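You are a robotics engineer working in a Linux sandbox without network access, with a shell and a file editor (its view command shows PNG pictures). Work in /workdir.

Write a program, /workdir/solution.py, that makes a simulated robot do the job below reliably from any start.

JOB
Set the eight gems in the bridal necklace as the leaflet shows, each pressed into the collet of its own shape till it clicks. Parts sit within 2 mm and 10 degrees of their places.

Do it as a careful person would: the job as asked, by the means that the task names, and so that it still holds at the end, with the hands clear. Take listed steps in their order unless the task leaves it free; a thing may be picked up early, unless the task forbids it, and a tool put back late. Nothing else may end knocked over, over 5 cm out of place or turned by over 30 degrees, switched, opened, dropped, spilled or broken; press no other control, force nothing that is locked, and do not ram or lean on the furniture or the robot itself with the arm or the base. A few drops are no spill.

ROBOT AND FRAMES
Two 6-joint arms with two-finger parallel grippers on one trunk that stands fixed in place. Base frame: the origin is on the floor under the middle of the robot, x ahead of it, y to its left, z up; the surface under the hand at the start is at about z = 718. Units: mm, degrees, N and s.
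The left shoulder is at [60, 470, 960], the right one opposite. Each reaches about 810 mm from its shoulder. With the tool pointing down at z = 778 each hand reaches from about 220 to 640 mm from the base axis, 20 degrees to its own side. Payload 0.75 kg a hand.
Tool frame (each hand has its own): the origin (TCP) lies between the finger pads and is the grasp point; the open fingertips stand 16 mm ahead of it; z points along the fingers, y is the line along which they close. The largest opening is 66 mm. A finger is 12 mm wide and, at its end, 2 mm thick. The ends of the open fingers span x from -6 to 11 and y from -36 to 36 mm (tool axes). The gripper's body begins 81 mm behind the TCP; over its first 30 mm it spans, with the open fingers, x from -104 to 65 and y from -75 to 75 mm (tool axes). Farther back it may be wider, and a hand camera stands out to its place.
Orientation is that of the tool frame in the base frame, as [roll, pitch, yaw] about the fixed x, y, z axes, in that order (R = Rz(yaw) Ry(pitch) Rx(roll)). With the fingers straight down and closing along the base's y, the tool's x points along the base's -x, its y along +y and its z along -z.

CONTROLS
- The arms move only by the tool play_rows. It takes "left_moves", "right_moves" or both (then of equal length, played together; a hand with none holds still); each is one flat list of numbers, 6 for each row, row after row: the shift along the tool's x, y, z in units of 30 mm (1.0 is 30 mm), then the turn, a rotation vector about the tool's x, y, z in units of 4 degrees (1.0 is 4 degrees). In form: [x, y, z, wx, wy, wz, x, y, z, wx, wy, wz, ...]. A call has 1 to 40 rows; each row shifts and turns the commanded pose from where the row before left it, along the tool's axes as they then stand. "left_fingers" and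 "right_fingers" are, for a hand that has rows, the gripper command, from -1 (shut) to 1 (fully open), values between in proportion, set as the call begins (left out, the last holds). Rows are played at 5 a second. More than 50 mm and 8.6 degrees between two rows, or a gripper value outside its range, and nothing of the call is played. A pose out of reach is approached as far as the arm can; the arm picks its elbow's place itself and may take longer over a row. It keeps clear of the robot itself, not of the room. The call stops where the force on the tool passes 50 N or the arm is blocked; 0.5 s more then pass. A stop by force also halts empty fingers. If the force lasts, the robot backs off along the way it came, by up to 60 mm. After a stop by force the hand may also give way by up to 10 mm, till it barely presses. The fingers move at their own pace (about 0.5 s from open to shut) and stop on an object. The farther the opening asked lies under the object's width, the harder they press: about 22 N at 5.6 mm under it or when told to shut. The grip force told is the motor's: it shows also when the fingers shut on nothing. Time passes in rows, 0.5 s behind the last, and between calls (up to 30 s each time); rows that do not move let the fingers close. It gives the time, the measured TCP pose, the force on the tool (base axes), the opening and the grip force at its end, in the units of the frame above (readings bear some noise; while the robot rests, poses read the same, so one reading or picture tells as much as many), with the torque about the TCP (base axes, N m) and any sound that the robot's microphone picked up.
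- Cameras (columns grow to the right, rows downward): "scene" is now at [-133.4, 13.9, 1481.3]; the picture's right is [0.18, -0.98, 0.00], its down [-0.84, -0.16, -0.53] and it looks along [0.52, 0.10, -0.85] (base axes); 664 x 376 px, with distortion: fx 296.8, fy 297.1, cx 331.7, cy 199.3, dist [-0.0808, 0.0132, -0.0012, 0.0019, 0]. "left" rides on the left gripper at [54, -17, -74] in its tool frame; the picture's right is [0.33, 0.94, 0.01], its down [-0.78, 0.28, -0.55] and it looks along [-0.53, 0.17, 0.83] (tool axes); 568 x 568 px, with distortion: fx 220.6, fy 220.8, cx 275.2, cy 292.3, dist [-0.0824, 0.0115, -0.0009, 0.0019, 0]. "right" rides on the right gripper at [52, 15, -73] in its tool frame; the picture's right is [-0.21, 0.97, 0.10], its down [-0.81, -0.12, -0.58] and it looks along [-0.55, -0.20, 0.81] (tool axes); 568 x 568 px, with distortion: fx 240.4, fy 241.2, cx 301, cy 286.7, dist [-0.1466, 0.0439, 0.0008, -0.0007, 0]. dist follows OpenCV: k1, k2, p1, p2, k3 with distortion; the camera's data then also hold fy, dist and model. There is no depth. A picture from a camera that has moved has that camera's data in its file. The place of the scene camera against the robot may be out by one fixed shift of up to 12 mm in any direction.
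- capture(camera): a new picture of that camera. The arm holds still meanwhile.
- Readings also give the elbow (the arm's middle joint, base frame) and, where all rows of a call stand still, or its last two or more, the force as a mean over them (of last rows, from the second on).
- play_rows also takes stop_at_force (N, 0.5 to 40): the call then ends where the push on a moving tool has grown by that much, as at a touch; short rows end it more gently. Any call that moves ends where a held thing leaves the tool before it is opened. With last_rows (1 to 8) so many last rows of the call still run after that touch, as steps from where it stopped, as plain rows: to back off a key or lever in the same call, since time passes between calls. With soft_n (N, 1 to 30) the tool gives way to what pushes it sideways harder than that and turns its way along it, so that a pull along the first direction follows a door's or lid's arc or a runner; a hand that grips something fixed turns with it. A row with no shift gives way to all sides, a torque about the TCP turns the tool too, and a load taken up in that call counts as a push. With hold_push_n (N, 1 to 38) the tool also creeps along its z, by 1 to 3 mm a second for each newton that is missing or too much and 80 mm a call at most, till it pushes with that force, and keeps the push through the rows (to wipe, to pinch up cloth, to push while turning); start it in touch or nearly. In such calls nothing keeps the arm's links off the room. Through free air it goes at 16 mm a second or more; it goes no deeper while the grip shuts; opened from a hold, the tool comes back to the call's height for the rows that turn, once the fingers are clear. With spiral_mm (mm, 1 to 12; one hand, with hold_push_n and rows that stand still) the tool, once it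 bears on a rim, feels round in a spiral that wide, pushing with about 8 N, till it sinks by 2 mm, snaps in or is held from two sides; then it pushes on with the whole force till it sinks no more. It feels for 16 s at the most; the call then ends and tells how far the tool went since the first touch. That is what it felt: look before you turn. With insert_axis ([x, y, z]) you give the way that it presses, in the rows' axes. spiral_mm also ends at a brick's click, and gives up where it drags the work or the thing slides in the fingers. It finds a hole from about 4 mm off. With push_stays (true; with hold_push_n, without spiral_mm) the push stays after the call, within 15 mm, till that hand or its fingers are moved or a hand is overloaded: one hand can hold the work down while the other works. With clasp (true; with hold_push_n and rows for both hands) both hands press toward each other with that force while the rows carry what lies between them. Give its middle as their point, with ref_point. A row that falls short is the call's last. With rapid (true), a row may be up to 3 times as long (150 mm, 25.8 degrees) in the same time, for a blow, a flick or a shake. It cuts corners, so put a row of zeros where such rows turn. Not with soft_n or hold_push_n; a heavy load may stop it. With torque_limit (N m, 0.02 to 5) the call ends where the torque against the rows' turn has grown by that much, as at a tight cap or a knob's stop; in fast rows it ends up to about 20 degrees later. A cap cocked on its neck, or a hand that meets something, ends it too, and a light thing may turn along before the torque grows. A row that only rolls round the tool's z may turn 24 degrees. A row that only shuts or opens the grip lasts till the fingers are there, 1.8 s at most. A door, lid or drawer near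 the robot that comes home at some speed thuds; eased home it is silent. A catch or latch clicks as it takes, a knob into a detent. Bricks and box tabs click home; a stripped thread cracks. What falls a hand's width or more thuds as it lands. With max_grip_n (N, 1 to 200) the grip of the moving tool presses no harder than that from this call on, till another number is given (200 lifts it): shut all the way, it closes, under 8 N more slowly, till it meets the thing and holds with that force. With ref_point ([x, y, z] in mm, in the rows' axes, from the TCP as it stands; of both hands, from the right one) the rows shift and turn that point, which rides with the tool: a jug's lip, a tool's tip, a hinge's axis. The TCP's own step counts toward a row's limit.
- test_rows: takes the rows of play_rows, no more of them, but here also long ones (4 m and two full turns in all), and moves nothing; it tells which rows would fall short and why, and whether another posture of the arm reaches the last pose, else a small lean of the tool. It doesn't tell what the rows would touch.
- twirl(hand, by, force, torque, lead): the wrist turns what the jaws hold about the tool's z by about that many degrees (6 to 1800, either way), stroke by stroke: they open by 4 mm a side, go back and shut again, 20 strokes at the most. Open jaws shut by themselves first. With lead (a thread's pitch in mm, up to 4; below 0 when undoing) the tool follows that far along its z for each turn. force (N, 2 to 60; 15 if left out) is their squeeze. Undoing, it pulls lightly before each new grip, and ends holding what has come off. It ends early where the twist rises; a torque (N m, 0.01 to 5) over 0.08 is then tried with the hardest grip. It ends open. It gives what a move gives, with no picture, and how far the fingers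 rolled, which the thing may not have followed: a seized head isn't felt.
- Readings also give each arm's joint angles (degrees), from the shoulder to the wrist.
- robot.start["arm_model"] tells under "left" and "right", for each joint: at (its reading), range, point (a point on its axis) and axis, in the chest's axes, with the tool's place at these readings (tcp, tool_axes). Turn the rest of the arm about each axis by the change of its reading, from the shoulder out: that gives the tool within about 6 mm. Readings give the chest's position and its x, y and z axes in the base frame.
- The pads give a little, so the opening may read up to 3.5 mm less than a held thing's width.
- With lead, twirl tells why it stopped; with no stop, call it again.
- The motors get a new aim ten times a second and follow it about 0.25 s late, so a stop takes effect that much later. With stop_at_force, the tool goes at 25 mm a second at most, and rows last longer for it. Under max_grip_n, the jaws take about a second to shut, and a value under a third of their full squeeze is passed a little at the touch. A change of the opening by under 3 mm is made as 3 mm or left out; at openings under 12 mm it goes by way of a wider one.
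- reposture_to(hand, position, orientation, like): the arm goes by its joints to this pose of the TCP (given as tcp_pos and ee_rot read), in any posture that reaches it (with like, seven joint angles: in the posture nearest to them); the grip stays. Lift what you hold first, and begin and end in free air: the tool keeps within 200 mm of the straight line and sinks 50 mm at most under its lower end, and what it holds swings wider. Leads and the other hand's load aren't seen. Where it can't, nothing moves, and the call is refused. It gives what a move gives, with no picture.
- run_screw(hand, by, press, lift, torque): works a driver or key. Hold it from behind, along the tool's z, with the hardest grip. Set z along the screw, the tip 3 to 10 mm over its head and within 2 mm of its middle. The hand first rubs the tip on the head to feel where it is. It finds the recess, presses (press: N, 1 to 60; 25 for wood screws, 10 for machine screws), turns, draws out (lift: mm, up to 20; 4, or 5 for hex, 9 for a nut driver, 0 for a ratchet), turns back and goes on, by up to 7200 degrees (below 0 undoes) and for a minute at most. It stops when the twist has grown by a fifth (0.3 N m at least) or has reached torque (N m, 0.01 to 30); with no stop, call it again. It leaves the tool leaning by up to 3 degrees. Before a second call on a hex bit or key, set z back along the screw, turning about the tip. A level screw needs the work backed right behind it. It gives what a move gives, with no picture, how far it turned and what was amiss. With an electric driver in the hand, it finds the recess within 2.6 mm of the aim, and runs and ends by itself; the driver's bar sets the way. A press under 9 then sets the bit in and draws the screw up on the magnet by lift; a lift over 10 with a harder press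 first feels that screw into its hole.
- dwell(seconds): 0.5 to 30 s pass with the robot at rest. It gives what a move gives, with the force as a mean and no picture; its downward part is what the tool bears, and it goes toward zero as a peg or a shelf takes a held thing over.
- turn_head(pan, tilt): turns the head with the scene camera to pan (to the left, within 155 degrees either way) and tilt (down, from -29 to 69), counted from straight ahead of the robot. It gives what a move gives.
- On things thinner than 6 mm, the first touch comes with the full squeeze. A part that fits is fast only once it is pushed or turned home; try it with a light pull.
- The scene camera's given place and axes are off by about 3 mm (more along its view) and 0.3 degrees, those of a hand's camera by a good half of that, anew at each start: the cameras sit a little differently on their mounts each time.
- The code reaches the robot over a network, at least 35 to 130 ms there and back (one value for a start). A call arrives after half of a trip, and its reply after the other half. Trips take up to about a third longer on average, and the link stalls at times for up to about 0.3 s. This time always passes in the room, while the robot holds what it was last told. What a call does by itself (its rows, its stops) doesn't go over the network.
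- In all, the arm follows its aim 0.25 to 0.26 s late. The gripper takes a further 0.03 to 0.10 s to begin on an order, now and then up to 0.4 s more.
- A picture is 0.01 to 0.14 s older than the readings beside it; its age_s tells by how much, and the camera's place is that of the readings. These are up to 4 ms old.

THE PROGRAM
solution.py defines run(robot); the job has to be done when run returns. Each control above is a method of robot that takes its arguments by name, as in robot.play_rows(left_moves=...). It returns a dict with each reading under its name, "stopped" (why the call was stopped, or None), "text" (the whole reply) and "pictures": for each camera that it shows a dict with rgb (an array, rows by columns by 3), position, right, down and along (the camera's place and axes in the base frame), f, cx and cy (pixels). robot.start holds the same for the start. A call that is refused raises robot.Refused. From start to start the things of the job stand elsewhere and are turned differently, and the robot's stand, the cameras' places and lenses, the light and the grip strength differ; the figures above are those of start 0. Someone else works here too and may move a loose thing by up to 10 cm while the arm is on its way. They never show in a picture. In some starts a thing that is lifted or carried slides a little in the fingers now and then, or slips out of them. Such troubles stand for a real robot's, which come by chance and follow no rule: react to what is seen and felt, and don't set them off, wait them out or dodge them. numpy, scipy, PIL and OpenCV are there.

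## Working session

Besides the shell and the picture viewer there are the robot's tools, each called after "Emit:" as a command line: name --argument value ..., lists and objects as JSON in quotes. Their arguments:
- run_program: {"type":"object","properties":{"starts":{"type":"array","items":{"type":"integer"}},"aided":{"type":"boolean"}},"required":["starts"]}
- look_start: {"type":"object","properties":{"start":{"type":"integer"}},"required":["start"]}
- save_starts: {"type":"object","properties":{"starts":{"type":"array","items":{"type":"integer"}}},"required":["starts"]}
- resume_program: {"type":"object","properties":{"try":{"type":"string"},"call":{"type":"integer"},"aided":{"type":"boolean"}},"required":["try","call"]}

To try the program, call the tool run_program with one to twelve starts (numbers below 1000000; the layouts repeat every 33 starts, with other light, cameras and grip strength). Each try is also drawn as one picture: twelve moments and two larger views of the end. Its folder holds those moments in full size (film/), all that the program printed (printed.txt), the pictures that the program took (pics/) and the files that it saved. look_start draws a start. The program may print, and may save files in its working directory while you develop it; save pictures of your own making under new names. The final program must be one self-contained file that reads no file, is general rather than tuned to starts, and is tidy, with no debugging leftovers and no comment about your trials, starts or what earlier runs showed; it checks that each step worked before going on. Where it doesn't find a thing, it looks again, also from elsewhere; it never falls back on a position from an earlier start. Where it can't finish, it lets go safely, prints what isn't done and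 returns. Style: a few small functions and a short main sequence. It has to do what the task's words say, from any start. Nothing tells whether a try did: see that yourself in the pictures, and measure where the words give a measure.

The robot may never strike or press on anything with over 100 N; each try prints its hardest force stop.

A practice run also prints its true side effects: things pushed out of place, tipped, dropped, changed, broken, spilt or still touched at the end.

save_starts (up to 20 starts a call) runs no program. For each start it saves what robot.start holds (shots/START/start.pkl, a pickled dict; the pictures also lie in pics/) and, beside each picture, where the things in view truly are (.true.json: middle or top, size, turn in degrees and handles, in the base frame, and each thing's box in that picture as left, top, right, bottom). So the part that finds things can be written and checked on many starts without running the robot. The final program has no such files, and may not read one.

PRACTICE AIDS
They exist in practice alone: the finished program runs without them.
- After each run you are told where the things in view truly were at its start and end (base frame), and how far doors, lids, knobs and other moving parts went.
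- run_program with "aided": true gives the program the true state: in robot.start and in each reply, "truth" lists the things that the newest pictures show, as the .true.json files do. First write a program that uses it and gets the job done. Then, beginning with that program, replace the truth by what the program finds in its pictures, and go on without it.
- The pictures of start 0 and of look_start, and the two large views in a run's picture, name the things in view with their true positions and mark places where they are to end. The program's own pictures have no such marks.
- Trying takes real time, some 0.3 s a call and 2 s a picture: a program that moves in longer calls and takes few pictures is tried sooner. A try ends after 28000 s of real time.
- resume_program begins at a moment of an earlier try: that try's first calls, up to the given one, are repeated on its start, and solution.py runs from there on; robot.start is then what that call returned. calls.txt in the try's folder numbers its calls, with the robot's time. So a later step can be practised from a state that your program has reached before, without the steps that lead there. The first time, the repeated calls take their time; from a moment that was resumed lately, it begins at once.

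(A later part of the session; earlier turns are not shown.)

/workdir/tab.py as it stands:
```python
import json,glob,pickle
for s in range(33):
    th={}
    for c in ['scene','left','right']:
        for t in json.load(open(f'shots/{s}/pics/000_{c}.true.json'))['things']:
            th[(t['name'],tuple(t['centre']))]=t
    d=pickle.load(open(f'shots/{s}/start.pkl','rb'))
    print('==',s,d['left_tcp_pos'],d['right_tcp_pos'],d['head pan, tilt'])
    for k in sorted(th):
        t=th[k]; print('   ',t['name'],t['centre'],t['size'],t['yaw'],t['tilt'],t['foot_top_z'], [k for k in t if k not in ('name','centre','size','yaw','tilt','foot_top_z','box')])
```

View /workdir/pics/m1.png

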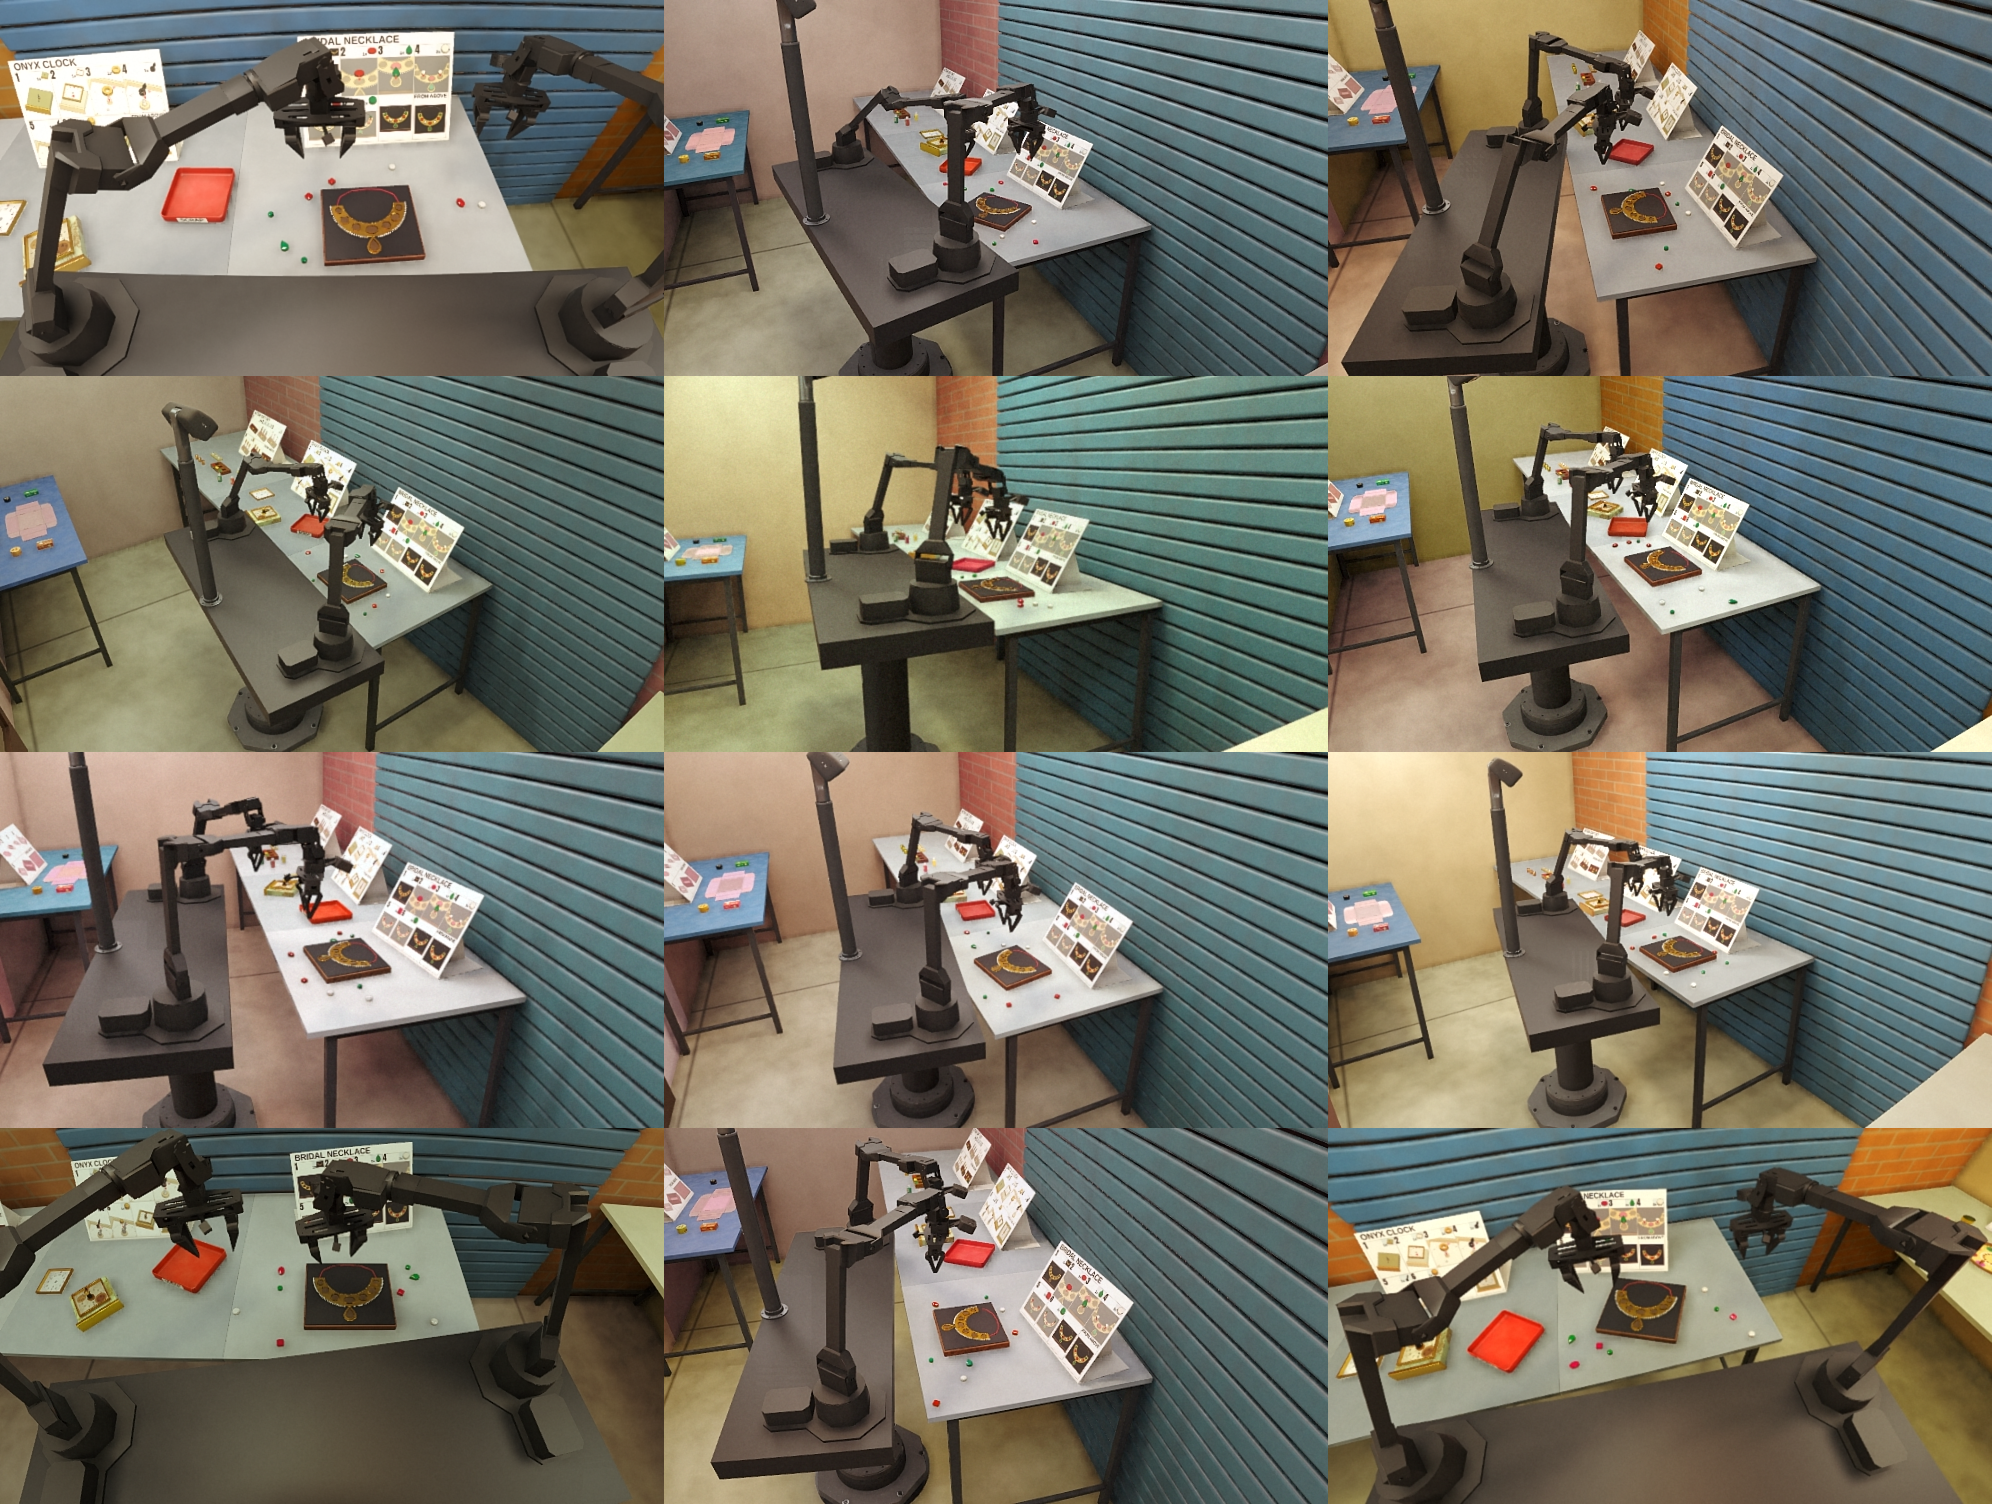

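```bash
cd /workdir; sed -i "s/d\['head pan, tilt'\]/d.get('head pan, tilt'), list(d['pictures']), d['pictures']['scene']['position'], [(round(d['pictures'][c]['f']),d['pictures'][c]['rgb'].shape[:2],d['pictures'][c].get('model')) for c in d['pictures']]/" tab.py; python3 tab.py > tab.txt; grep == tab.txt; grep -E "block|leaflet" tab.txt | sort | cut -c1-110; grep -v == tab.txt | awk -F'[' '{print $1}' | sort | uniq -c
```

```text
== 0 [324.4, 137.7, 1032.5] [321.2, -145.4, 1004.6] [10.7, 58.3] ['scene', 'right', 'left'] [-133.4   13.9 1481.3] [(297, (376, 664), 'radial'), (240, (568, 568), 'radial'), (221, (568, 568), 'radial')]
== 1 [378.1, 174.9, 993.3] [415.8, -248.7, 962.9] [29.7, 55.2] ['scene', 'right', 'left'] [-138.7   39.  1485.5] [(279, (376, 664), 'radial'), (215, (568, 568), 'radial'), (217, (568, 568), 'radial')]
== 2 [350.2, 37.0, 1008.1] [438.2, -339.2, 967.5] [-0.2, 50.6] ['scene', 'right', 'left'] [-1.2290e+02 -2.0000e-01  1.4921e+03] [(370, (376, 664), 'radial'), (208, (568, 568), 'radial'), (205, (568, 568), 'radial')]
== 3 [351.7, -3.2, 963.0] [402.7, -326.5, 1050.9] None ['scene', 'right', 'left'] [ -495.9 -1461.5  1580. ] [(478, (376, 664), 'radial'), (229, (568, 568), 'radial'), (240, (568, 568), 'radial')]
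== 4 [415.4, 287.7, 977.3] [348.8, -48.3, 1027.1] None ['scene', 'right', 'left'] [  375.4 -1291.9  1675.5] [(464, (376, 664), 'radial'), (216, (568, 568), 'radial'), (231, (568, 568), 'radial')]
== 5 [286.8, 32.4, 1042.1] [363.4, -204.9, 1035.1] None ['scene', 'right', 'left'] [ -533.6 -1472.1  1993. ] [(483, (376, 664), 'radial'), (306, (568, 568), 'radial'), (227, (568, 568), 'radial')]
== 6 [338.1, 99.2, 992.4] [383.5, -161.6, 970.9] None ['scene', 'right', 'left'] [ -273.3 -1628.4  1217.7] [(478, (376, 664), 'radial'), (216, (568, 568), 'radial'), (242, (568, 568), 'radial')]
== 7 [337.9, 99.6, 1036.4] [363.5, -203.8, 1030.8] None ['scene', 'right', 'left'] [ -157.1 -1692.2  1630.8] [(483, (376, 664), 'radial'), (227, (568, 568), 'radial'), (246, (568, 568), 'radial')]
== 8 [283.0, 54.3, 1072.5] [398.6, -335.6, 1051.3] None ['scene', 'right', 'left'] [  204.3 -1528.7  1509.2] [(497, (376, 664), 'radial'), (211, (568, 568), 'radial'), (233, (568, 568), 'radial')]
== 9 [335.1, 108.4, 1005.4] [341.7, -239.8, 1012.8] None ['scene', 'right', 'left'] [  -40.6 -1577.6  1705.2] [(459, (376, 664), 'radial'), (244, (568, 568), 'radial'), (216, (568, 568), 'radial')]
== 10 [341.2, 86.8, 1007.5] [371.8, -188.0, 1002.3] None ['scene', 'right', 'left'] [ -340.9 -1834.9  1639.1] [(483, (376, 664), 'radial'), (218, (568, 568), 'radial'), (204, (568, 568), 'radial')]
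== 11 [323.0, 142.5, 1053.4] [336.3, -101.8, 975.1] [-8.4, 56.6] ['scene', 'right', 'left'] [-130.8  -11.3 1483.6] [(319, (376, 664), 'radial'), (207, (568, 568), 'radial'), (213, (568, 568), 'radial')]
== 12 [334.8, 111.9, 1043.5] [328.0, -130.4, 1040.0] None ['scene', 'right', 'left'] [  279.2 -1353.9  1716.7] [(488, (376, 664), 'radial'), (235, (568, 568), 'radial'), (211, (568, 568), 'radial')]
== 13 [347.0, 61.3, 1031.3] [402.8, -343.1, 1005.6] [-12.1, 52.3] ['scene', 'right', 'left'] [-126.6  -17.1 1489.6] [(287, (376, 664), 'radial'), (225, (568, 568), 'radial'), (235, (568, 568), 'radial')]
== 14 [343.9, 76.2, 986.5] [472.9, -358.1, 1011.9] None ['scene', 'right', 'left'] [ -260.8 -1708.5  1468.9] [(492, (376, 664), 'radial'), (242, (568, 568), 'radial'), (213, (568, 568), 'radial')]
== 15 [314.6, 160.8, 1044.9] [268.1, -106.2, 1065.9] None ['scene', 'right', 'left'] [   26.4 -1231.2  1276. ] [(473, (376, 664), 'radial'), (234, (568, 568), 'radial'), (193, (568, 568), 'radial')]
== 16 [378.3, 279.3, 1044.7] [342.7, -80.2, 1019.7] None ['scene', 'right', 'left'] [ -129.5 -1501.1  1904.9] [(293, (376, 664), 'radial'), (214, (568, 568), 'radial'), (230, (568, 568), 'radial')]
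== 17 [328.3, 128.6, 1013.6] [375.9, -180.1, 1007.3] None ['scene', 'right', 'left'] [  516.5 -1896.7  1374. ] [(492, (376, 664), 'radial'), (239, (568, 568), 'radial'), (243, (568, 568), 'radial')]
== 18 [327.3, 130.6, 1003.3] [319.2, -149.3, 1034.2] None ['scene', 'right', 'left'] [  -88.7 -1738.4  1591.2] [(478, (376, 664), 'radial'), (241, (568, 568), 'radial'), (206, (568, 568), 'radial')]
== 19 [348.6, 50.1, 1013.0] [318.0, -270.9, 1066.9] [6.5, 53.8] ['scene', 'right', 'left'] [-127.1    9.2 1487.4] [(288, (376, 664), 'radial'), (232, (568, 568), 'radial'), (276, (568, 568), 'radial')]
== 20 [346.0, 66.2, 1019.0] [396.9, -363.9, 1048.6] [14.1, 52.8] ['scene', 'right', 'left'] [-127.9   20.  1488.9] [(287, (376, 664), 'radial'), (220, (568, 568), 'radial'), (230, (568, 568), 'radial')]
== 21 [397.8, 214.8, 988.8] [389.9, -145.1, 966.9] [2.2, 50.3] ['scene', 'right', 'left'] [-122.7    3.2 1492.5] [(265, (376, 664), 'radial'), (227, (568, 568), 'radial'), (217, (568, 568), 'radial')]
== 22 [346.0, 66.7, 1018.4] [397.2, -233.4, 970.3] [-24.6, 58.3] ['scene', 'right', 'left'] [-139.   -31.1 1481.3] [(329, (376, 664), 'radial'), (210, (568, 568), 'radial'), (233, (568, 568), 'radial')]
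== 23 [348.9, 230.2, 1028.5] [351.2, -31.0, 1003.9] None ['scene', 'right', 'left'] [-447.8 1980.1 2139.6] [(468, (376, 664), 'radial'), (230, (568, 568), 'radial'), (217, (568, 568), 'radial')]
== 24 [344.3, 74.8, 988.3] [372.4, -336.2, 961.5] None ['scene', 'right', 'left'] [  257.8 -1653.3  1386. ] [(473, (376, 664), 'radial'), (219, (568, 568), 'radial'), (215, (568, 568), 'radial')]
== 25 [345.3, 66.5, 1014.1] [309.7, -169.1, 1049.2] [0.8, 46.8] ['scene', 'right', 'left'] [-1.1900e+02  1.3000e+00  1.4977e+03] [(288, (376, 664), 'radial'), (243, (568, 568), 'radial'), (224, (568, 568), 'radial')]
== 26 [347.3, 52.1, 970.7] [335.7, -248.4, 1037.8] [-12.9, 49.3] ['scene', 'right', 'left'] [-123.6  -19.  1494.1] [(371, (376, 664), 'radial'), (234, (568, 568), 'radial'), (202, (568, 568), 'radial')]
== 27 [338.5, 96.6, 993.2] [320.3, -147.9, 1059.4] [-7.2, 60.4] ['scene', 'right', 'left'] [-135.4   -8.9 1478.6] [(290, (376, 664), 'radial'), (230, (568, 568), 'radial'), (234, (568, 568), 'radial')]
== 28 [329.1, 127.2, 983.8] [328.4, -127.4, 989.2] [19.0, 54.7] ['scene', 'right', 'left'] [-131.9   25.7 1486.2] [(356, (376, 664), 'radial'), (200, (568, 568), 'radial'), (242, (568, 568), 'radial')]
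== 29 [383.6, 309.8, 1059.8] [350.6, -32.0, 961.6] [19.6, 46.1] ['scene', 'right', 'left'] [-123.4   29.8 1498.9] [(329, (376, 664), 'radial'), (275, (568, 568), 'radial'), (229, (568, 568), 'radial')]
== 30 [349.6, 38.1, 1000.8] [431.4, -334.6, 973.7] [0.0, 53.7] ['scene', 'right', 'left'] [-126.4   -0.  1487.7] [(323, (376, 664), 'radial'), (220, (568, 568), 'radial'), (222, (568, 568), 'radial')]
== 31 [432.9, 283.6, 973.0] [276.6, -82.2, 1046.7] None ['scene', 'right', 'left'] [ -262.9 -1751.6  1621.8] [(473, (376, 664), 'radial'), (315, (568, 568), 'radial'), (248, (568, 568), 'radial')]
== 32 [342.0, 83.7, 1040.3] [387.3, -362.2, 982.9] [17.5, 62.9] ['scene', 'right', 'left'] [-141.4   20.7 1475.6] [(324, (376, 664), 'radial'), (221, (568, 568), 'radial'), (234, (568, 568), 'radial')]
    leaflet [695.0, 3.0, 836.0] [396.0, 182.0, 250.0] -108.0 0 [711.0, 961.0] []
    leaflet [718.0, -277.0, 863.0] [448.0, 205.0, 283.0] -105.0 0 [721.0, 1004.0] []
    leaflet [722.0, 36.0, 850.0] [417.0, 191.0, 263.0] -98.0 0 [719.0, 982.0] []
    leaflet [723.0, 28.0, 848.0] [426.0, 195.0, 269.0] -92.0 0 [713.0, 982.0] []
    leaflet [727.0, -80.0, 865.0] [442.0, 203.0, 279.0] -90.0 0 [726.0, 1005.0] []
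    leaflet [732.0, -139.0, 845.0] [404.0, 185.0, 255.0] -94.0 0 [717.0, 973.0] []
    leaflet [737.0, 86.0, 860.0] [424.0, 195.0, 268.0] -88.0 0 [726.0, 994.0] []
    leaflet [738.0, -230.0, 844.0] [392.0, 180.0, 248.0] -87.0 0 [720.0, 968.0] []
    leaflet [738.0, 76.0, 856.0] [433.0, 199.0, 274.0] -80.0 0 [719.0, 993.0] []
    leaflet [741.0, -117.0, 855.0] [431.0, 197.0, 272.0] -86.0 0 [719.0, 991.0] []
    leaflet [743.0, 240.0, 854.0] [433.0, 199.0, 274.0] -95.0 0 [717.0, 991.0] []
    leaflet [744.0, -131.0, 846.0] [411.0, 189.0, 260.0] -63.0 0 [716.0, 976.0] []
    leaflet [751.0, 35.0, 855.0] [451.0, 207.0, 285.0] -95.0 0 [713.0, 998.0] []
    leaflet [770.0, -117.0, 844.0] [419.0, 192.0, 264.0] -82.0 0 [712.0, 977.0] []
    necklace setting block [364.0, -81.0, 733.0] [234.0, 211.0, 29.0] -87.0 0 [719.0, 748.0] []
    necklace setting block [369.0, 5.0, 734.0] [265.0, 238.0, 33.0] -96.0 0 [717.0, 751.0] []
    necklace setting block [370.0, 17.0, 727.0] [256.0, 230.0, 32.0] -90.0 0 [711.0, 743.0] []
    necklace setting block [391.0, 112.0, 742.0] [252.0, 227.0, 32.0] -75.0 0 [726.0, 758.0] []
    necklace setting block [394.0, -62.0, 741.0] [237.0, 213.0, 30.0] -87.0 0 [726.0, 756.0] []
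    necklace setting block [394.0, -94.0, 738.0] [265.0, 238.0, 33.0] -104.0 0 [721.0, 755.0] []
    necklace setting block [395.0, -43.0, 740.0] [235.0, 211.0, 30.0] -98.0 0 [726.0, 755.0] []
    necklace setting block [396.0, 73.0, 728.0] [234.0, 210.0, 29.0] -103.0 0 [713.0, 743.0] []
    necklace setting block [398.0, -153.0, 736.0] [253.0, 228.0, 32.0] -98.0 0 [720.0, 752.0] []
    necklace setting block [411.0, -65.0, 732.0] [244.0, 220.0, 31.0] -71.0 0 [717.0, 747.0] []
    necklace setting block [423.0, 25.0, 729.0] [243.0, 218.0, 31.0] -57.0 0 [713.0, 744.0] []
    necklace setting block [425.0, 19.0, 728.0] [238.0, 214.0, 30.0] -90.0 0 [713.0, 743.0] []
    necklace setting block [426.0, -130.0, 739.0] [258.0, 233.0, 33.0] -100.0 0 [723.0, 755.0] []
    necklace setting block [427.0, 39.0, 733.0] [242.0, 218.0, 30.0] -93.0 0 [718.0, 749.0] []
    necklace setting block [428.0, -21.0, 726.0] [242.0, 218.0, 31.0] -85.0 0 [710.0, 741.0] []
    necklace setting block [433.0, -66.0, 740.0] [257.0, 231.0, 32.0] -100.0 0 [724.0, 756.0] []
    necklace setting block [438.0, 91.0, 738.0] [248.0, 223.0, 31.0] -104.0 0 [722.0, 753.0] []
    necklace setting block [443.0, -86.0, 725.0] [231.0, 208.0, 29.0] -67.0 0 [711.0, 740.0] []
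    necklace setting block [451.0, -108.0, 732.0] [253.0, 228.0, 32.0] -79.0 0 [716.0, 748.0] []
    necklace setting block [451.0, -39.0, 729.0] [263.0, 237.0, 33.0] -85.0 0 [712.0, 745.0] []
    necklace setting block [451.0, 64.0, 739.0] [248.0, 223.0, 31.0] -81.0 0 [723.0, 755.0] []
    necklace setting block [453.0, -42.0, 734.0] [242.0, 218.0, 31.0] -88.0 0 [719.0, 749.0] []
    necklace setting block [455.0, 75.0, 732.0] [237.0, 214.0, 30.0] -82.0 0 [717.0, 747.0] []
    necklace setting block [459.0, 43.0, 728.0] [250.0, 225.0, 32.0] -90.0 0 [712.0, 744.0] []
    necklace setting block [466.0, -61.0, 739.0] [232.0, 209.0, 29.0] -39.0 0 [725.0, 754.0] []
    necklace setting block [474.0, -68.0, 740.0] [266.0, 239.0, 33.0] -95.0 0 [723.0, 757.0] []
    necklace setting block [481.0, 130.0, 735.0] [261.0, 235.0, 33.0] -79.0 0 [719.0, 752.0] []
    necklace setting block [492.0, -53.0, 743.0] [253.0, 227.0, 32.0] -82.0 0 [727.0, 759.0] []
    necklace setting block [496.0, -46.0, 738.0] [266.0, 240.0, 34.0] -78.0 0 [721.0, 755.0] []
    necklace setting block [501.0, -36.0, 733.0] [265.0, 238.0, 33.0] -111.0 0 [716.0, 750.0] []
    necklace setting block [508.0, 29.0, 736.0] [253.0, 228.0, 32.0] -76.0 0 [720.0, 752.0] []
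    necklace setting block [518.0, -28.0, 731.0] [265.0, 238.0, 33.0] -122.0 0 [715.0, 748.0] []
    necklace setting block [576.0, -41.0, 745.0] [255.0, 229.0, 32.0] -82.0 0 [729.0, 761.0] []
     32     drop gem 
      1     knurled dome nut 
     14     leaflet 
     33     necklace setting block 
     33     oval gem 
     63     round gem 
      8     scrap tray 
     62     small round gem 
     64     square gem 
```

```bash
cd /workdir; cat > lay.py <<'E'
import json,pickle,numpy as np,cv2
W=np.full((6*300,6*330,3),255,np.uint8)
allg=[]
for s in range(33):
    th={}
    for c in ['scene','left','right']:
        for t in json.load(open(f'shots/{s}/pics/000_{c}.true.json'))['things']:
            th[(t['name'],tuple(t['centre']))]=t
    ox,oy=(s%6)*330,(s//6)*300
    P=lambda x,y:(int(ox+165-y*0.27),int(oy+270-x*0.27))
    cv2.rectangle(W,(ox,oy),(ox+329,oy+299),(200,200,200))
    n=0
    for t in th.values():
        c=t['centre'];a=np.radians(t['yaw']);sx,sy,_=t['size']
        R=np.array([[np.cos(a),-np.sin(a)],[np.sin(a),np.cos(a)]])
        pts=[P(*(np.array(c[:2])+R@np.array([i*sx/2,j*sy/2]))) for i,j in[(-1,-1),(1,-1),(1,1),(-1,1)]]
        col={'oval gem':(0,0,255),'drop gem':(0,160,0),'round gem':(120,120,120),'square gem':(255,0,255),'small round gem':(200,200,0)}.get(t['name'],(0,0,0))
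        if 'gem' in t['name']: n+=1; allg.append(c+[t['tilt']])
        cv2.polylines(W,[np.array(pts)],True,col,2 if 'gem' in t['name'] else 1)
    cv2.putText(W,f'{s} n={n}',(ox+5,oy+15),0,0.5,(0,0,0))
    for y in(470,-470): cv2.circle(W,P(60,y),5,(255,0,0),-1)
cv2.imwrite('pics/lay.png',W)
g=np.array(allg);print(g.min(0),g.max(0))
d=np.minimum(np.hypot(g[:,0]-60,g[:,1]-470),np.hypot(g[:,0]-60,g[:,1]+470));print(np.sort(d).round()[-20:],np.sort(d).round()[:10])
E
python3 lay.py
```

```text
[ 189. -404.  716.    0.] [661. 442. 736.   0.]
[634. 635. 635. 636. 637. 637. 640. 640. 642. 653. 659. 663. 668. 669.
 672. 685. 688. 690. 709. 711.] [219. 220. 233. 236. 255. 260. 266. 270. 279. 288.]
```

View /workdir/pics/lay.png

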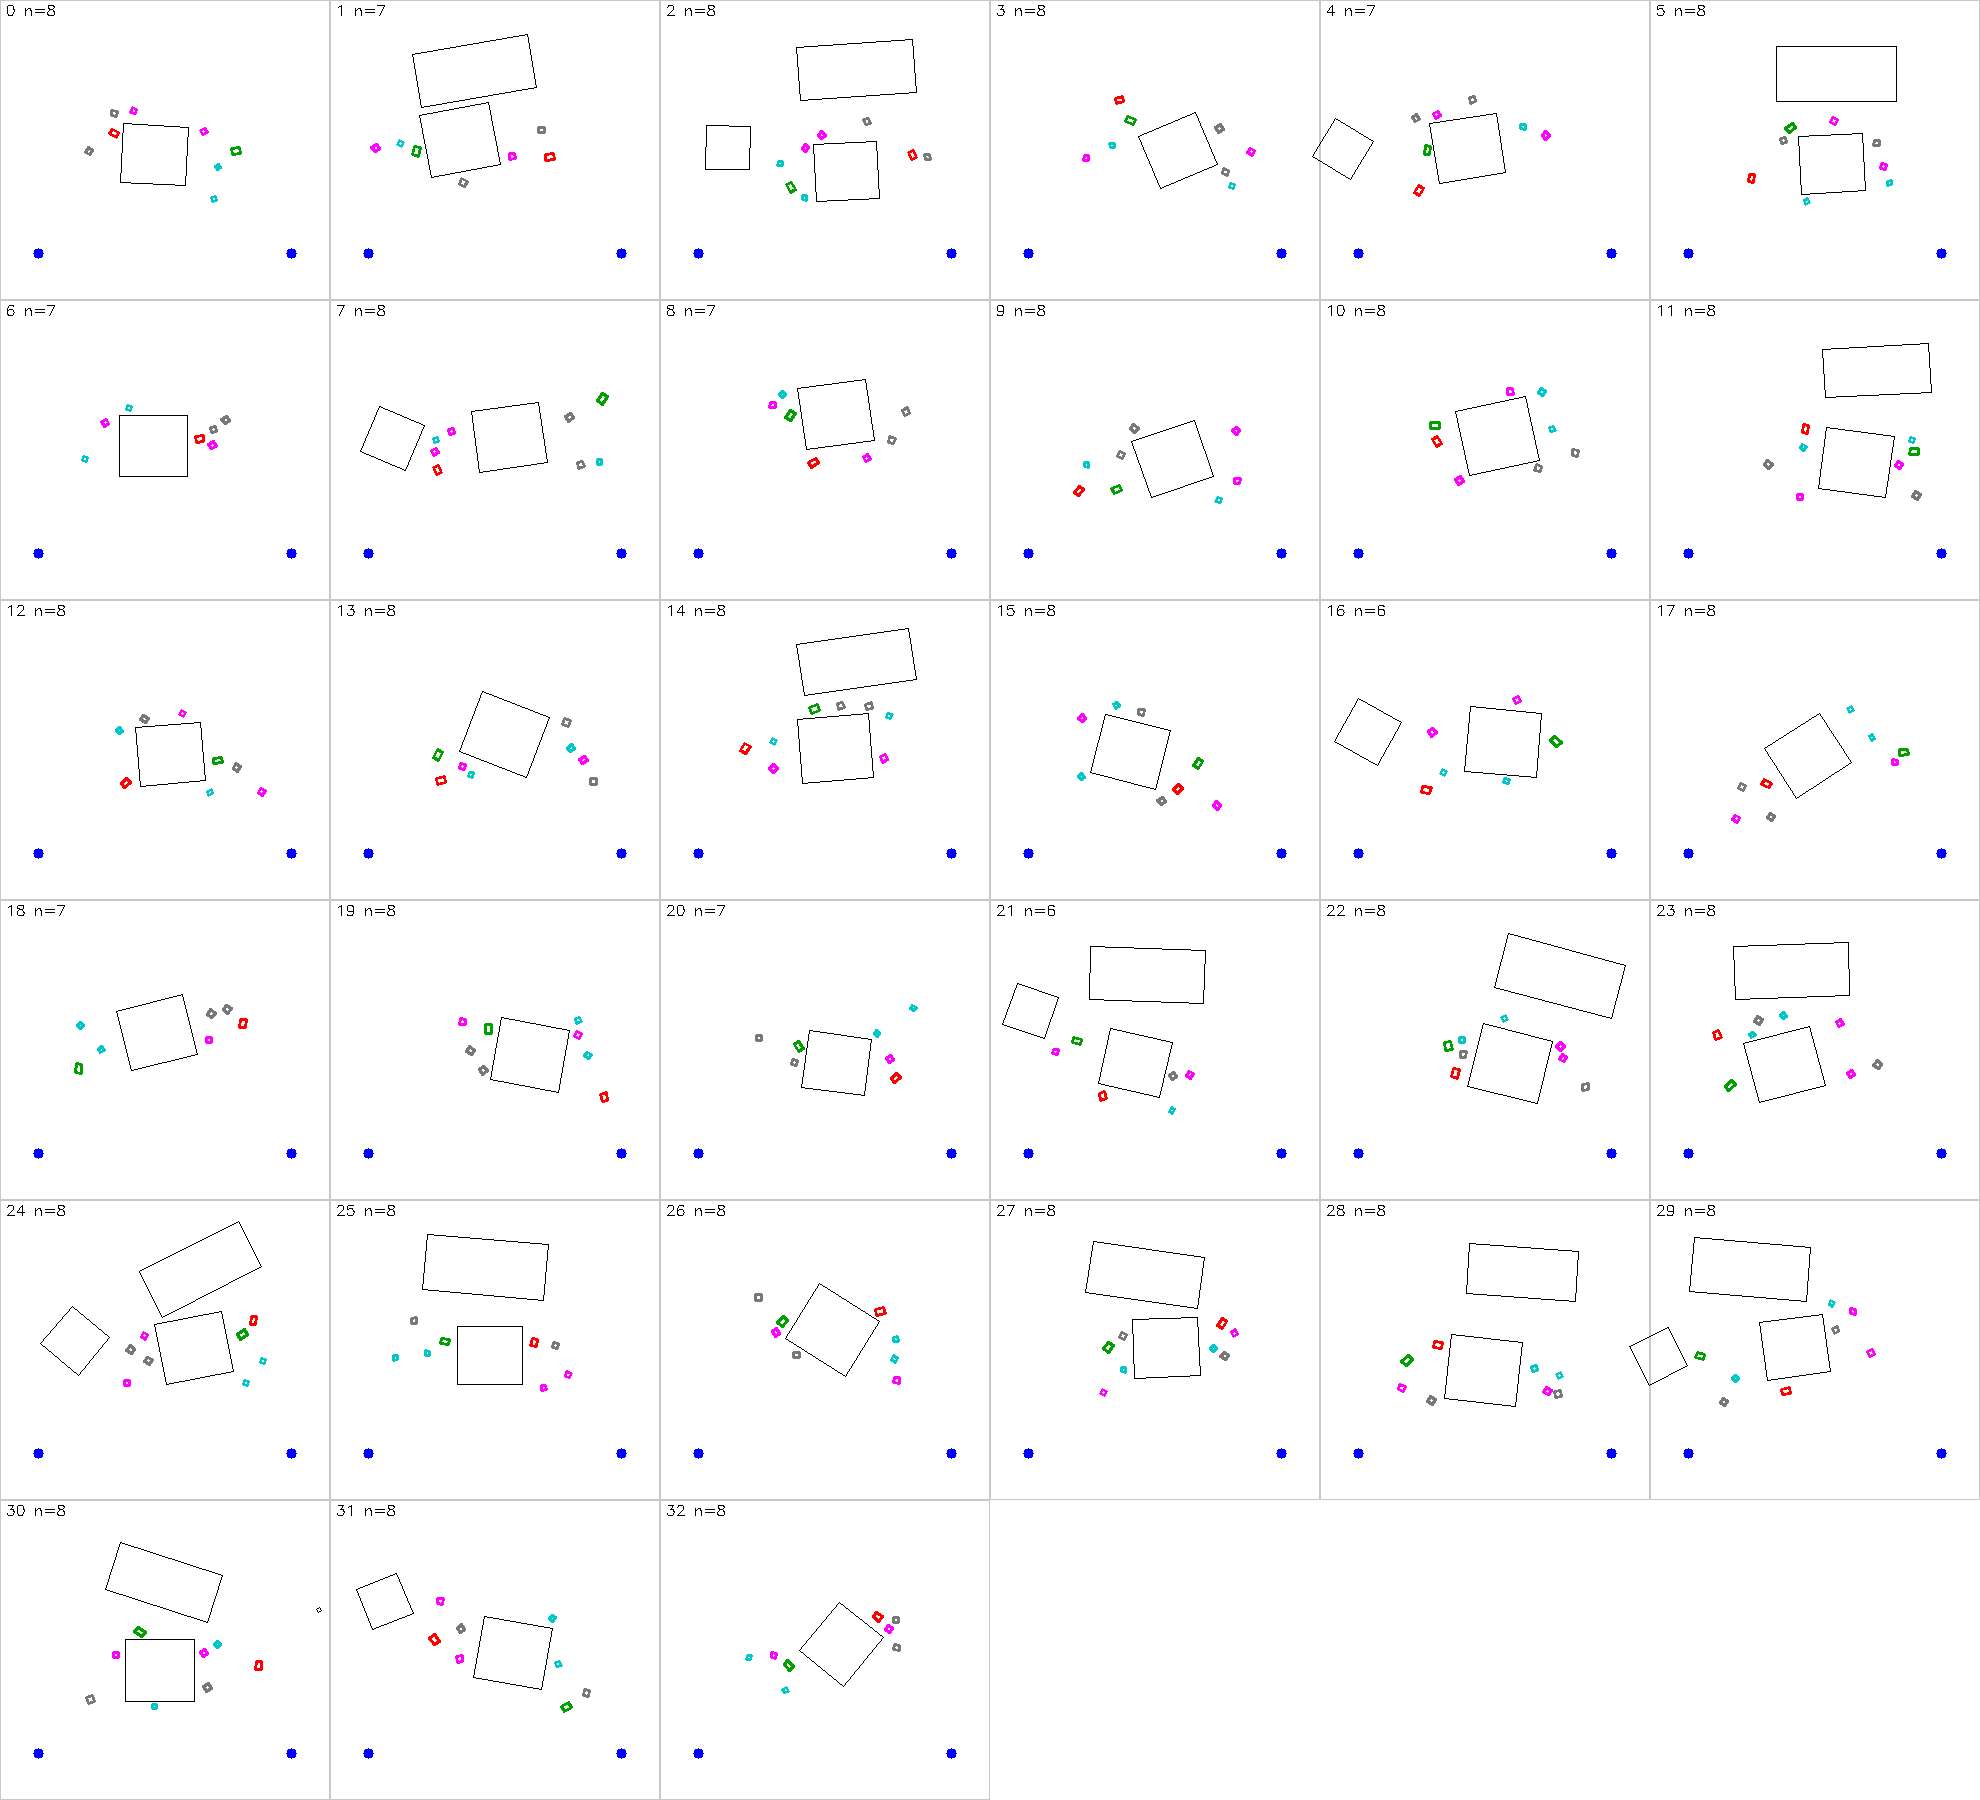

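```bash
cd /workdir; cat > solution.py <<'E'
import numpy as np, os, pickle
from scipy.spatial.transform import Rotation as Rot

def pose(r,h):
    return np.array(r[h+'_tcp_pos']), Rot.from_euler('xyz',r[h+'_ee_rot'],degrees=True).as_matrix()

class Arm:
    def __init__(s,robot,h):
        s.robot=robot;s.h=h;s.p,s.R=pose(robot.start,h);s.r=robot.start
    def go(s,p,R,step=35,hold=0,**kw):
        p=np.array(p,float)
        rv=Rot.from_matrix(s.R.T@R).as_rotvec()
        n=int(max(1,np.ceil(np.linalg.norm(p-s.p)/step),np.ceil(np.degrees(np.linalg.norm(rv))/7)))
        rows=[];Rc=s.R
        for i in range(n):
            rows+=list(Rc.T@(p-s.p)/n/30)+list(np.degrees(rv)/n/4)
            Rc=Rc@Rot.from_rotvec(rv/n).as_matrix()
        rows+=[0]*6*hold
        s.r=s.robot.play_rows(**{s.h+'_moves':[float(v) for v in rows]},**kw)
        s.p,s.R=p,R
        q,Q=pose(s.r,s.h)
        print(s.h,'t',s.r['time'],'cmd',p.round(1),'err',(q-p).round(1),np.degrees(Rot.from_matrix(Q@R.T).as_rotvec()).round(1),'F',s.r[s.h+'_force'],s.r['stopped'],list(s.r['pictures']))
        return s.r
def down(yaw=0,pitch=0):
    return (Rot.from_euler('z',yaw,degrees=True)*Rot.from_euler('y',-pitch,degrees=True)*Rot.from_euler('xyz',[180,0,180],degrees=True)).as_matrix()
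def run(robot):
    print(os.getcwd(),os.listdir('.'),[a for a in dir(robot) if a[0]!='_'])
    L,R=Arm(robot,'left'),Arm(robot,'right')
    r=R.go([330,-330,1000],down());print(r['text']);print({k:v for k,v in r.items() if k not in('text','pictures')})
    def cap(a):
        r=robot.capture(camera=a.h);return r
    L.go([560,-40,900],down(0,40));r=cap(L);print(r['text'],r.keys())
    L.go([620,30,920],down(0,40));cap(L)
    L.go([450,40,900],down(0,-30));cap(L)
    L.go([430,40,830],down(0,-30));cap(L)
    L.go([420,40,790],down(0,-30));cap(L)
    L.go([420,40,850],down(0,0));cap(L)
    L.go([420,40,800],down(0,0));cap(L)
    L.go([420,40,785],down(0,0));cap(L)
    for i in range(5): L.go(L.p+[1,0,0],L.R)
    for i in range(5): L.go(L.p+[-1,0,0],L.R)
    for i in range(5): L.go(L.p+[0,1,0],L.R)
    for i in range(3): L.go(L.p,L.R)
    L.go([507,188,800],down(0,0));cap(L)
    L.go([507,188,765],down(0,0));cap(L)
    L.go([440,281,765],down(0,0));cap(L)
    L.go([440,281,800],down(0,0),left_fingers=-1,hold=4);cap(L)
    R.go([440,-264,765],down(0,0));cap(R)
E
```

```text
(no output)
```

Emit:
run_program --starts '[0]' --aided true

```text
start 0: the program ran to its end; ended at 35 s after 45 calls; force stops 0; side effects: none; picture: runs/004_start0/film.png
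truly, at the start (base frame, mm): oval gem middle [507.0, 188.0, 724.0], turned 64.0 degrees; drop gem middle [440.0, -264.0, 724.0], turned 7.0 degrees; round gem middle [440.0, 281.0, 724.0], turned -122.0 degrees; round gem middle [580.0, 188.0, 724.0], turned 172.0 degrees; square gem middle [513.0, -144.0, 724.0], turned -154.0 degrees; square gem middle [590.0, 116.0, 724.0], turned 71.0 degrees; small round gem middle [381.0, -196.0, 724.0], turned -145.0 degrees; small round gem middle [264.0, -181.0, 724.0], turned -171.0 degrees; necklace setting block middle [427.0, 39.0, 733.0], turned -93.0 degrees
truly, at the end (base frame, mm): oval gem middle [507.0, 188.0, 724.0], turned 64.0 degrees; drop gem middle [440.0, -264.0, 724.0], turned 7.0 degrees; round gem middle [440.0, 281.0, 724.0], turned -122.0 degrees; round gem middle [580.0, 188.0, 724.0], turned 172.0 degrees; square gem middle [513.0, -144.0, 724.0], turned -154.0 degrees; square gem middle [590.0, 116.0, 724.0], turned 71.0 degrees; small round gem middle [381.0, -196.0, 724.0], turned -145.0 degrees; small round gem middle [264.0, -181.0, 724.0], turned -171.0 degrees; scrap tray middle [494.0, 484.0, 733.0], turned -43.0 degrees; necklace setting block middle [427.0, 39.0, 733.0], turned -93.0 degrees; leaflet middle [773.0, -60.0, 860.0], turned -101.0 degrees
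ft t 12.5 cmd [420.  40. 785.] err [122.7  33.2 129.9] [  0.1 -45.3   0.2] F [-8.7, 9.5, 1.7] None []
left t 13.4 cmd [421.  40. 785.] err [122.5  32.1 131.2] [ -0.  -45.5  -0.1] F [-9.2, 10.7, 1.0] None []
left t 14.2 cmd [422.  40. 785.] err [122.9  32.5 131.6] [ -0.  -45.5  -0.1] F [-8.4, 10.1, 0.4] None []
left t 15.0 cmd [423.  40. 785.] err [122.2  32.4 131.8] [ -0.  -45.5  -0.1] F [-9.3, 10.6, 1.0] None []
left t 15.8 cmd [424.  40. 785.] err [122.6  33.3 132.1] [ -0.  -45.5  -0.1] F [-8.8, 10.2, 0.4] None []
left t 16.6 cmd [425.  40. 785.] err [122.3  32.7 133.1] [ -0.1 -45.5  -0.1] F [-9.6, 9.6, 0.7] None []
left t 17.4 cmd [424.  40. 785.] err [123.4  32.8 132.5] [ -0.  -45.5  -0.1] F [-8.9, 9.9, 1.0] None []
left t 18.2 cmd [423.  40. 785.] err [124.4  32.8 132.5] [ -0.1 -45.5   0. ] F [-0.4, -1.6, 2.3] None []
left t 19.0 cmd [422.  40. 785.] err [125.6  32.6 132.8] [ -0.2 -45.6   0.1] F [1.0, -1.2, 3.1] None []
left t 19.8 cmd [421.  40. 785.] err [126.8  32.6 133. ] [ -0.3 -45.7   0.2] F [1.9, -3.0, 3.2] None []
left t 20.6 cmd [420.  40. 785.] err [127.6  33.  132.2] [ -0.3 -45.7   0.3] F [2.3, -2.9, 3.7] None []
left t 21.4 cmd [420.  41. 785.] err [126.7  33.1 129.3] [ -0.  -45.5   0.1] F [4.5, -4.9, 2.6] None []
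left t 22.1 cmd [420.  42. 785.] err [126.7  32.1 129.3] [ -0.  -45.5   0.1] F [3.9, -4.5, 3.4] None []
left t 22.9 cmd [420.  43. 785.] err [126.1  31.6 127.1] [  0.1 -45.4  -0.1] F [5.3, -6.2, 1.8] None []
left t 23.7 cmd [420.  44. 785.] err [125.   31.5 124.7] [  0.2 -45.2  -0.2] F [4.8, -7.1, 0.5] None []
left t 24.5 cmd [420.  45. 785.] err [125.2  30.8 124.7] [  0.2 -45.2  -0.2] F [5.1, -5.9, 1.3] None []
left t 25.3 cmd [420.  45. 785.] err [125.2  30.8 124.7] [  0.2 -45.2  -0.2] F [6.6, -7.5, 0.3] None []
left t 26.1 cmd [420.  45. 785.] err [125.2  30.8 124.7] [  0.2 -45.2  -0.2] F [5.0, -7.5, 0.4] None []
left t 26.9 cmd [420.  45. 785.] err [125.2  30.8 124.7] [  0.2 -45.2  -0.2] F [6.0, -7.6, 0.5] None []
left t 28.6 cmd [507. 188. 800.] err [ 91.6  33.9 174.5] [  0.4 -44.5   0.2] F [11.2, -8.7, -1.2] None []
left t 29.5 cmd [507. 188. 765.] err [110.9  33.6 195.7] [ -0.  -45.1   0.3] F [-9.6, 5.5, 0.5] None []
left t 31.0 cmd [440. 281. 765.] err [134.5  30.8 139.6] [ -0.  -44.6   0.3] F [11.2, -5.3, -4.1] None []
left t 32.7 cmd [440. 281. 800.] err [109.6  29.9 130.3] [ -0.3 -44.9  -0.1] F [8.2, -3.6, -4.8] None []
right t 35.0 cmd [ 440. -264.  765.] err [-4.6 -1.6  2.5] [0.1 0.3 0.1] F [-6.6, -4.3, 4.0] None []
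```

```bash
cd /workdir; ls -R runs/004_start0 | head -60; cut -c1-700 runs/004_start0/printed.txt | head -60; head -20 runs/004_start0/calls.txt | cut -c1-300
```

```text
runs/004_start0:
calls.txt
film
film.png
pics
printed.txt
solution.py

runs/004_start0/film:
00_0s.png
01_6s.png
02_6s.png
03_12s.png
04_17s.png
05_17s.png
06_23s.png
07_23s.png
08_29s.png
09_35s.png
10_35s.png
11_35s.png

runs/004_start0/pics:
000_left.json
000_left.png
000_right.json
000_right.png
000_scene.json
000_scene.png
003_left.json
003_left.png
006_left.json
006_left.png
008_left.json
008_left.png
010_left.json
010_left.png
012_left.json
012_left.png
014_left.json
014_left.png
017_left.json
017_left.png
019_left.json
019_left.png
042_left.json
042_left.png
044_left.json
044_left.png
046_left.json
046_left.png
048_left.json
048_left.png
051_right.json
051_right.png
/workdir/runs/004_start0 ['.link', 'solution.py', 'printed.txt', 'pics'] ['Refused', 'start']
right t 1.8 cmd [ 330. -330. 1000.] err [-0.7  0.7 -2.4] [ 0.   0.4 -0.1] F [8.2, 3.1, 2.0] None []
time: 1.8
left_tcp_pos: [324.4, 137.6, 1032.5]
left_ee_rot: [179.4, -0.6, 179.8]
left_force: [-1.9, 1.9, -1.5]
left_wrist_torque: [-0.11, -0.11, 0.0]
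left_finger_gap: 66.0
left_finger_force: 0.0
left_joint angles: [51.4, 13.5, 0.0, 77.6, 0.1, 89.8, 51.2]
left_elbow: [140.1, 370.0, 1237.9]
right_tcp_pos: [329.3, -329.3, 997.6]
right_ee_rot: [-180.0, -0.4, 179.9]
right_force: [8.2, 3.1, 2.0]
right_wrist_torque: [-0.16, 0.16, 0.0]
right_finger_gap: 66.0
right_finger_force: 0.0
right_joint angles: [27.5, -8.8, 0.0, 112.0, 0.2, 77.2, 27.5]
right_elbow: [71.0, -464.2, 1265.9]
right joints allow a turn about the tool's z of: [140.0, -200.0]
chest position: [0.0, -0.1, 960.0]
chest axes: [[1.0, 0.0, 0.0], [0.0, 1.0, 0.0], [0.0, 0.0, 1.0]]
head pan, tilt: [10.7, 58.3]
{'stopped': None, 'time': 1.8, 'left_tcp_pos': [324.4, 137.6, 1032.5], 'left_ee_rot': [179.4, -0.6, 179.8], 'left_force': [-1.9, 1.9, -1.5], 'left_wrist_torque': [-0.11, -0.11, 0.0], 'left_finger_gap': 66.0, 'left_finger_force': 0.0, 'left_joint angles': [51.4, 13.5, 0.0, 77.6, 0.1, 89.8, 51.2], 'left_elbow': [140.1, 370.0, 1237.9], 'right_tcp_pos': [329.3, -329.3, 997.6], 'right_ee_rot': [-180.0, -0.4, 179.9], 'right_force': [8.2, 3.1, 2.0], 'right_wrist_torque': [-0.16, 0.16, 0.0], 'right_finger_gap': 66.0, 'right_finger_force': 0.0, 'right_joint angles': [27.5, -8.8, 0.0, 112.0, 0.2, 77.2, 27.5], 'right_elbow': [71.0, -464.2, 1265.9], "right joints allow a turn about the tool's z of": [14
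left t 4.3 cmd [560. -40. 900.] err [-47.   33.9  27.4] [-0.2  8.4  0.2] F [-3.9, 6.2, 1.0] None []
taken dict_keys(['stopped', 'text', 'taken', 'truth', 'pictures'])
left t 5.7 cmd [620.  30. 920.] err [-42.4  39.3  -0.2] [1.  9.4 0.7] F [19.3, -20.0, 0.2] None []
left t 7.0 cmd [450.  40. 900.] err [83.6 26.5 37.6] [ -0.2 -46.1   0. ] F [1.0, -1.4, 1.6] None []
left t 7.9 cmd [430.  40. 830.] err [108.   27.6 100.3] [ -0.3 -46.2   0.1] F [1.8, -1.4, 3.0] None []
left t 8.8 cmd [420.  40. 790.] err [122.7  29.5 131.2] [ -0.2 -46.1   0.2] F [1.7, -2.5, 3.4] None []
left t 10.5 cmd [420.  40. 850.] err [77.8 31.2 97.5] [  0.7 -44.6  -0.3] F [10.0, -12.3, -1.3] None []
left t 11.6 cmd [420.  40. 800.] err [112.7  35.  124.5] [  0.2 -45.2   0.4] F [-8.6, 9.2, 0.2] None []
left t 12.5 cmd [420.  40. 785.] err [122.7  33.2 129.9] [  0.1 -45.3   0.2] F [-8.7, 9.5, 1.7] None []
left t 13.4 cmd [421.  40. 785.] err [122.5  32.1 131.2] [ -0.  -45.5  -0.1] F [-9.2, 10.7, 1.0] None []
left t 14.2 cmd [422.  40. 785.] err [122.9  32.5 131.6] [ -0.  -45.5  -0.1] F [-8.4, 10.1, 0.4] None []
left t 15.0 cmd [423.  40. 785.] err [122.2  32.4 131.8] [ -0.  -45.5  -0.1] F [-9.3, 10.6, 1.0] None []
left t 15.8 cmd [424.  40. 785.] err [122.6  33.3 132.1] [ -0.  -45.5  -0.1] F [-8.8, 10.2, 0.4] None []
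left t 16.6 cmd [425.  40. 785.] err [122.3  32.7 133.1] [ -0.1 -45.5  -0.1] F [-9.6, 9.6, 0.7] None []
left t 17.4 cmd [424.  40. 785.] err [123.4  32.8 132.5] [ -0.  -45.5  -0.1] F [-8.9, 9.9, 1.0] None []
left t 18.2 cmd [423.  40. 785.] err [124.4  32.8 132.5] [ -0.1 -45.5   0. ] F [-0.4, -1.6, 2.3] None []
left t 19.0 cmd [422.  40. 785.] err [125.6  32.6 132.8] [ -0.2 -45.6   0.1] F [1.0, -1.2, 3.1] None []
left t 19.8 cmd [421.  40. 785.] err [126.8  32.6 133. ] [ -0.3 -45.7   0.2] F [1.9, -3.0, 3.2] None []
left t 20.6 cmd [420.  40. 785.] err [127.6  33.  132.2] [ -0.3 -45.7   0.3] F [2.3, -2.9, 3.7] None []
left t 21.4 cmd [420.  41. 785.] err [126.7  33.1 129.3] [ -0.  -45.5   0.1] F [4.5, -4.9, 2.6] None []
left t 22.1 cmd [420.  42. 785.] err [126.7  32.1 129.3] [ -0.  -45.5   0.1] F [3.9, -4.5, 3.4] None []
left t 22.9 cmd [420.  43. 785.] err [126.1  31.6 127.1] [  0.1 -45.4  -0.1] F [5.3, -6.2, 1.8] None []
left t 23.7 cmd [420.  44. 785.] err [125.   31.5 124.7] [  0.2 -45.2  -0.2] F [4.8, -7.1, 0.5] None []
left t 24.5 cmd [420.  45. 785.] err [125.2  30.8 124.7] [  0.2 -45.2  -0.2] F [5.1, -5.9, 1.3] None []
left t 25.3 cmd [420.  45. 785.] err [125.2  30.8 124.7] [  0.2 -45.2  -0.2] F [6.6, -7.5, 0.3] None []
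left t 26.1 cmd [420.  45. 785.] err [125.2  30.8 124.7] [  0.2 -45.2  -0.2] F [5.0, -7.5, 0.4] None []
left t 26.9 cmd [420.  45. 785.] err [125.2  30.8 124.7] [  0.2 -45.2  -0.2] F [6.0, -7.6, 0.5] None []
left t 28.6 cmd [507. 188. 800.] err [ 91.6  33.9 174.5] [  0.4 -44.5   0.2] F [11.2, -8.7, -1.2] None []
left t 29.5 cmd [507. 188. 765.] err [110.9  33.6 195.7] [ -0.  -45.1   0.3] F [-9.6, 5.5, 0.5] None []
left t 31.0 cmd [440. 281. 765.] err [134.5  30.8 139.6] [ -0.  -44.6   0.3] F [11.2, -5.3, -4.1] None []
left t 32.7 cmd [440. 281. 800.] err [109.6  29.9 130.3] [ -0.3 -44.9  -0.1] F [8.2, -3.6, -4.8] None []
right t 35.0 cmd [ 440. -264.  765.] err [-4.6 -1.6  2.5] [0.1 0.3 0.1] F [-6.6, -4.3, 4.0] None []
1 1.8 s play_rows
2 4.3 s play_rows
3 4.4 s capture
4 5.7 s play_rows
5 5.8 s capture
6 7.0 s play_rows
7 7.1 s capture
8 7.9 s play_rows
9 8.0 s capture
10 8.8 s play_rows
11 8.8 s capture
12 10.5 s play_rows
13 10.6 s capture
14 11.6 s play_rows
15 11.7 s capture
16 12.5 s play_rows
17 12.6 s capture
18 13.4 s play_rows
19 14.2 s play_rows
20 15.0 s play_rows
```

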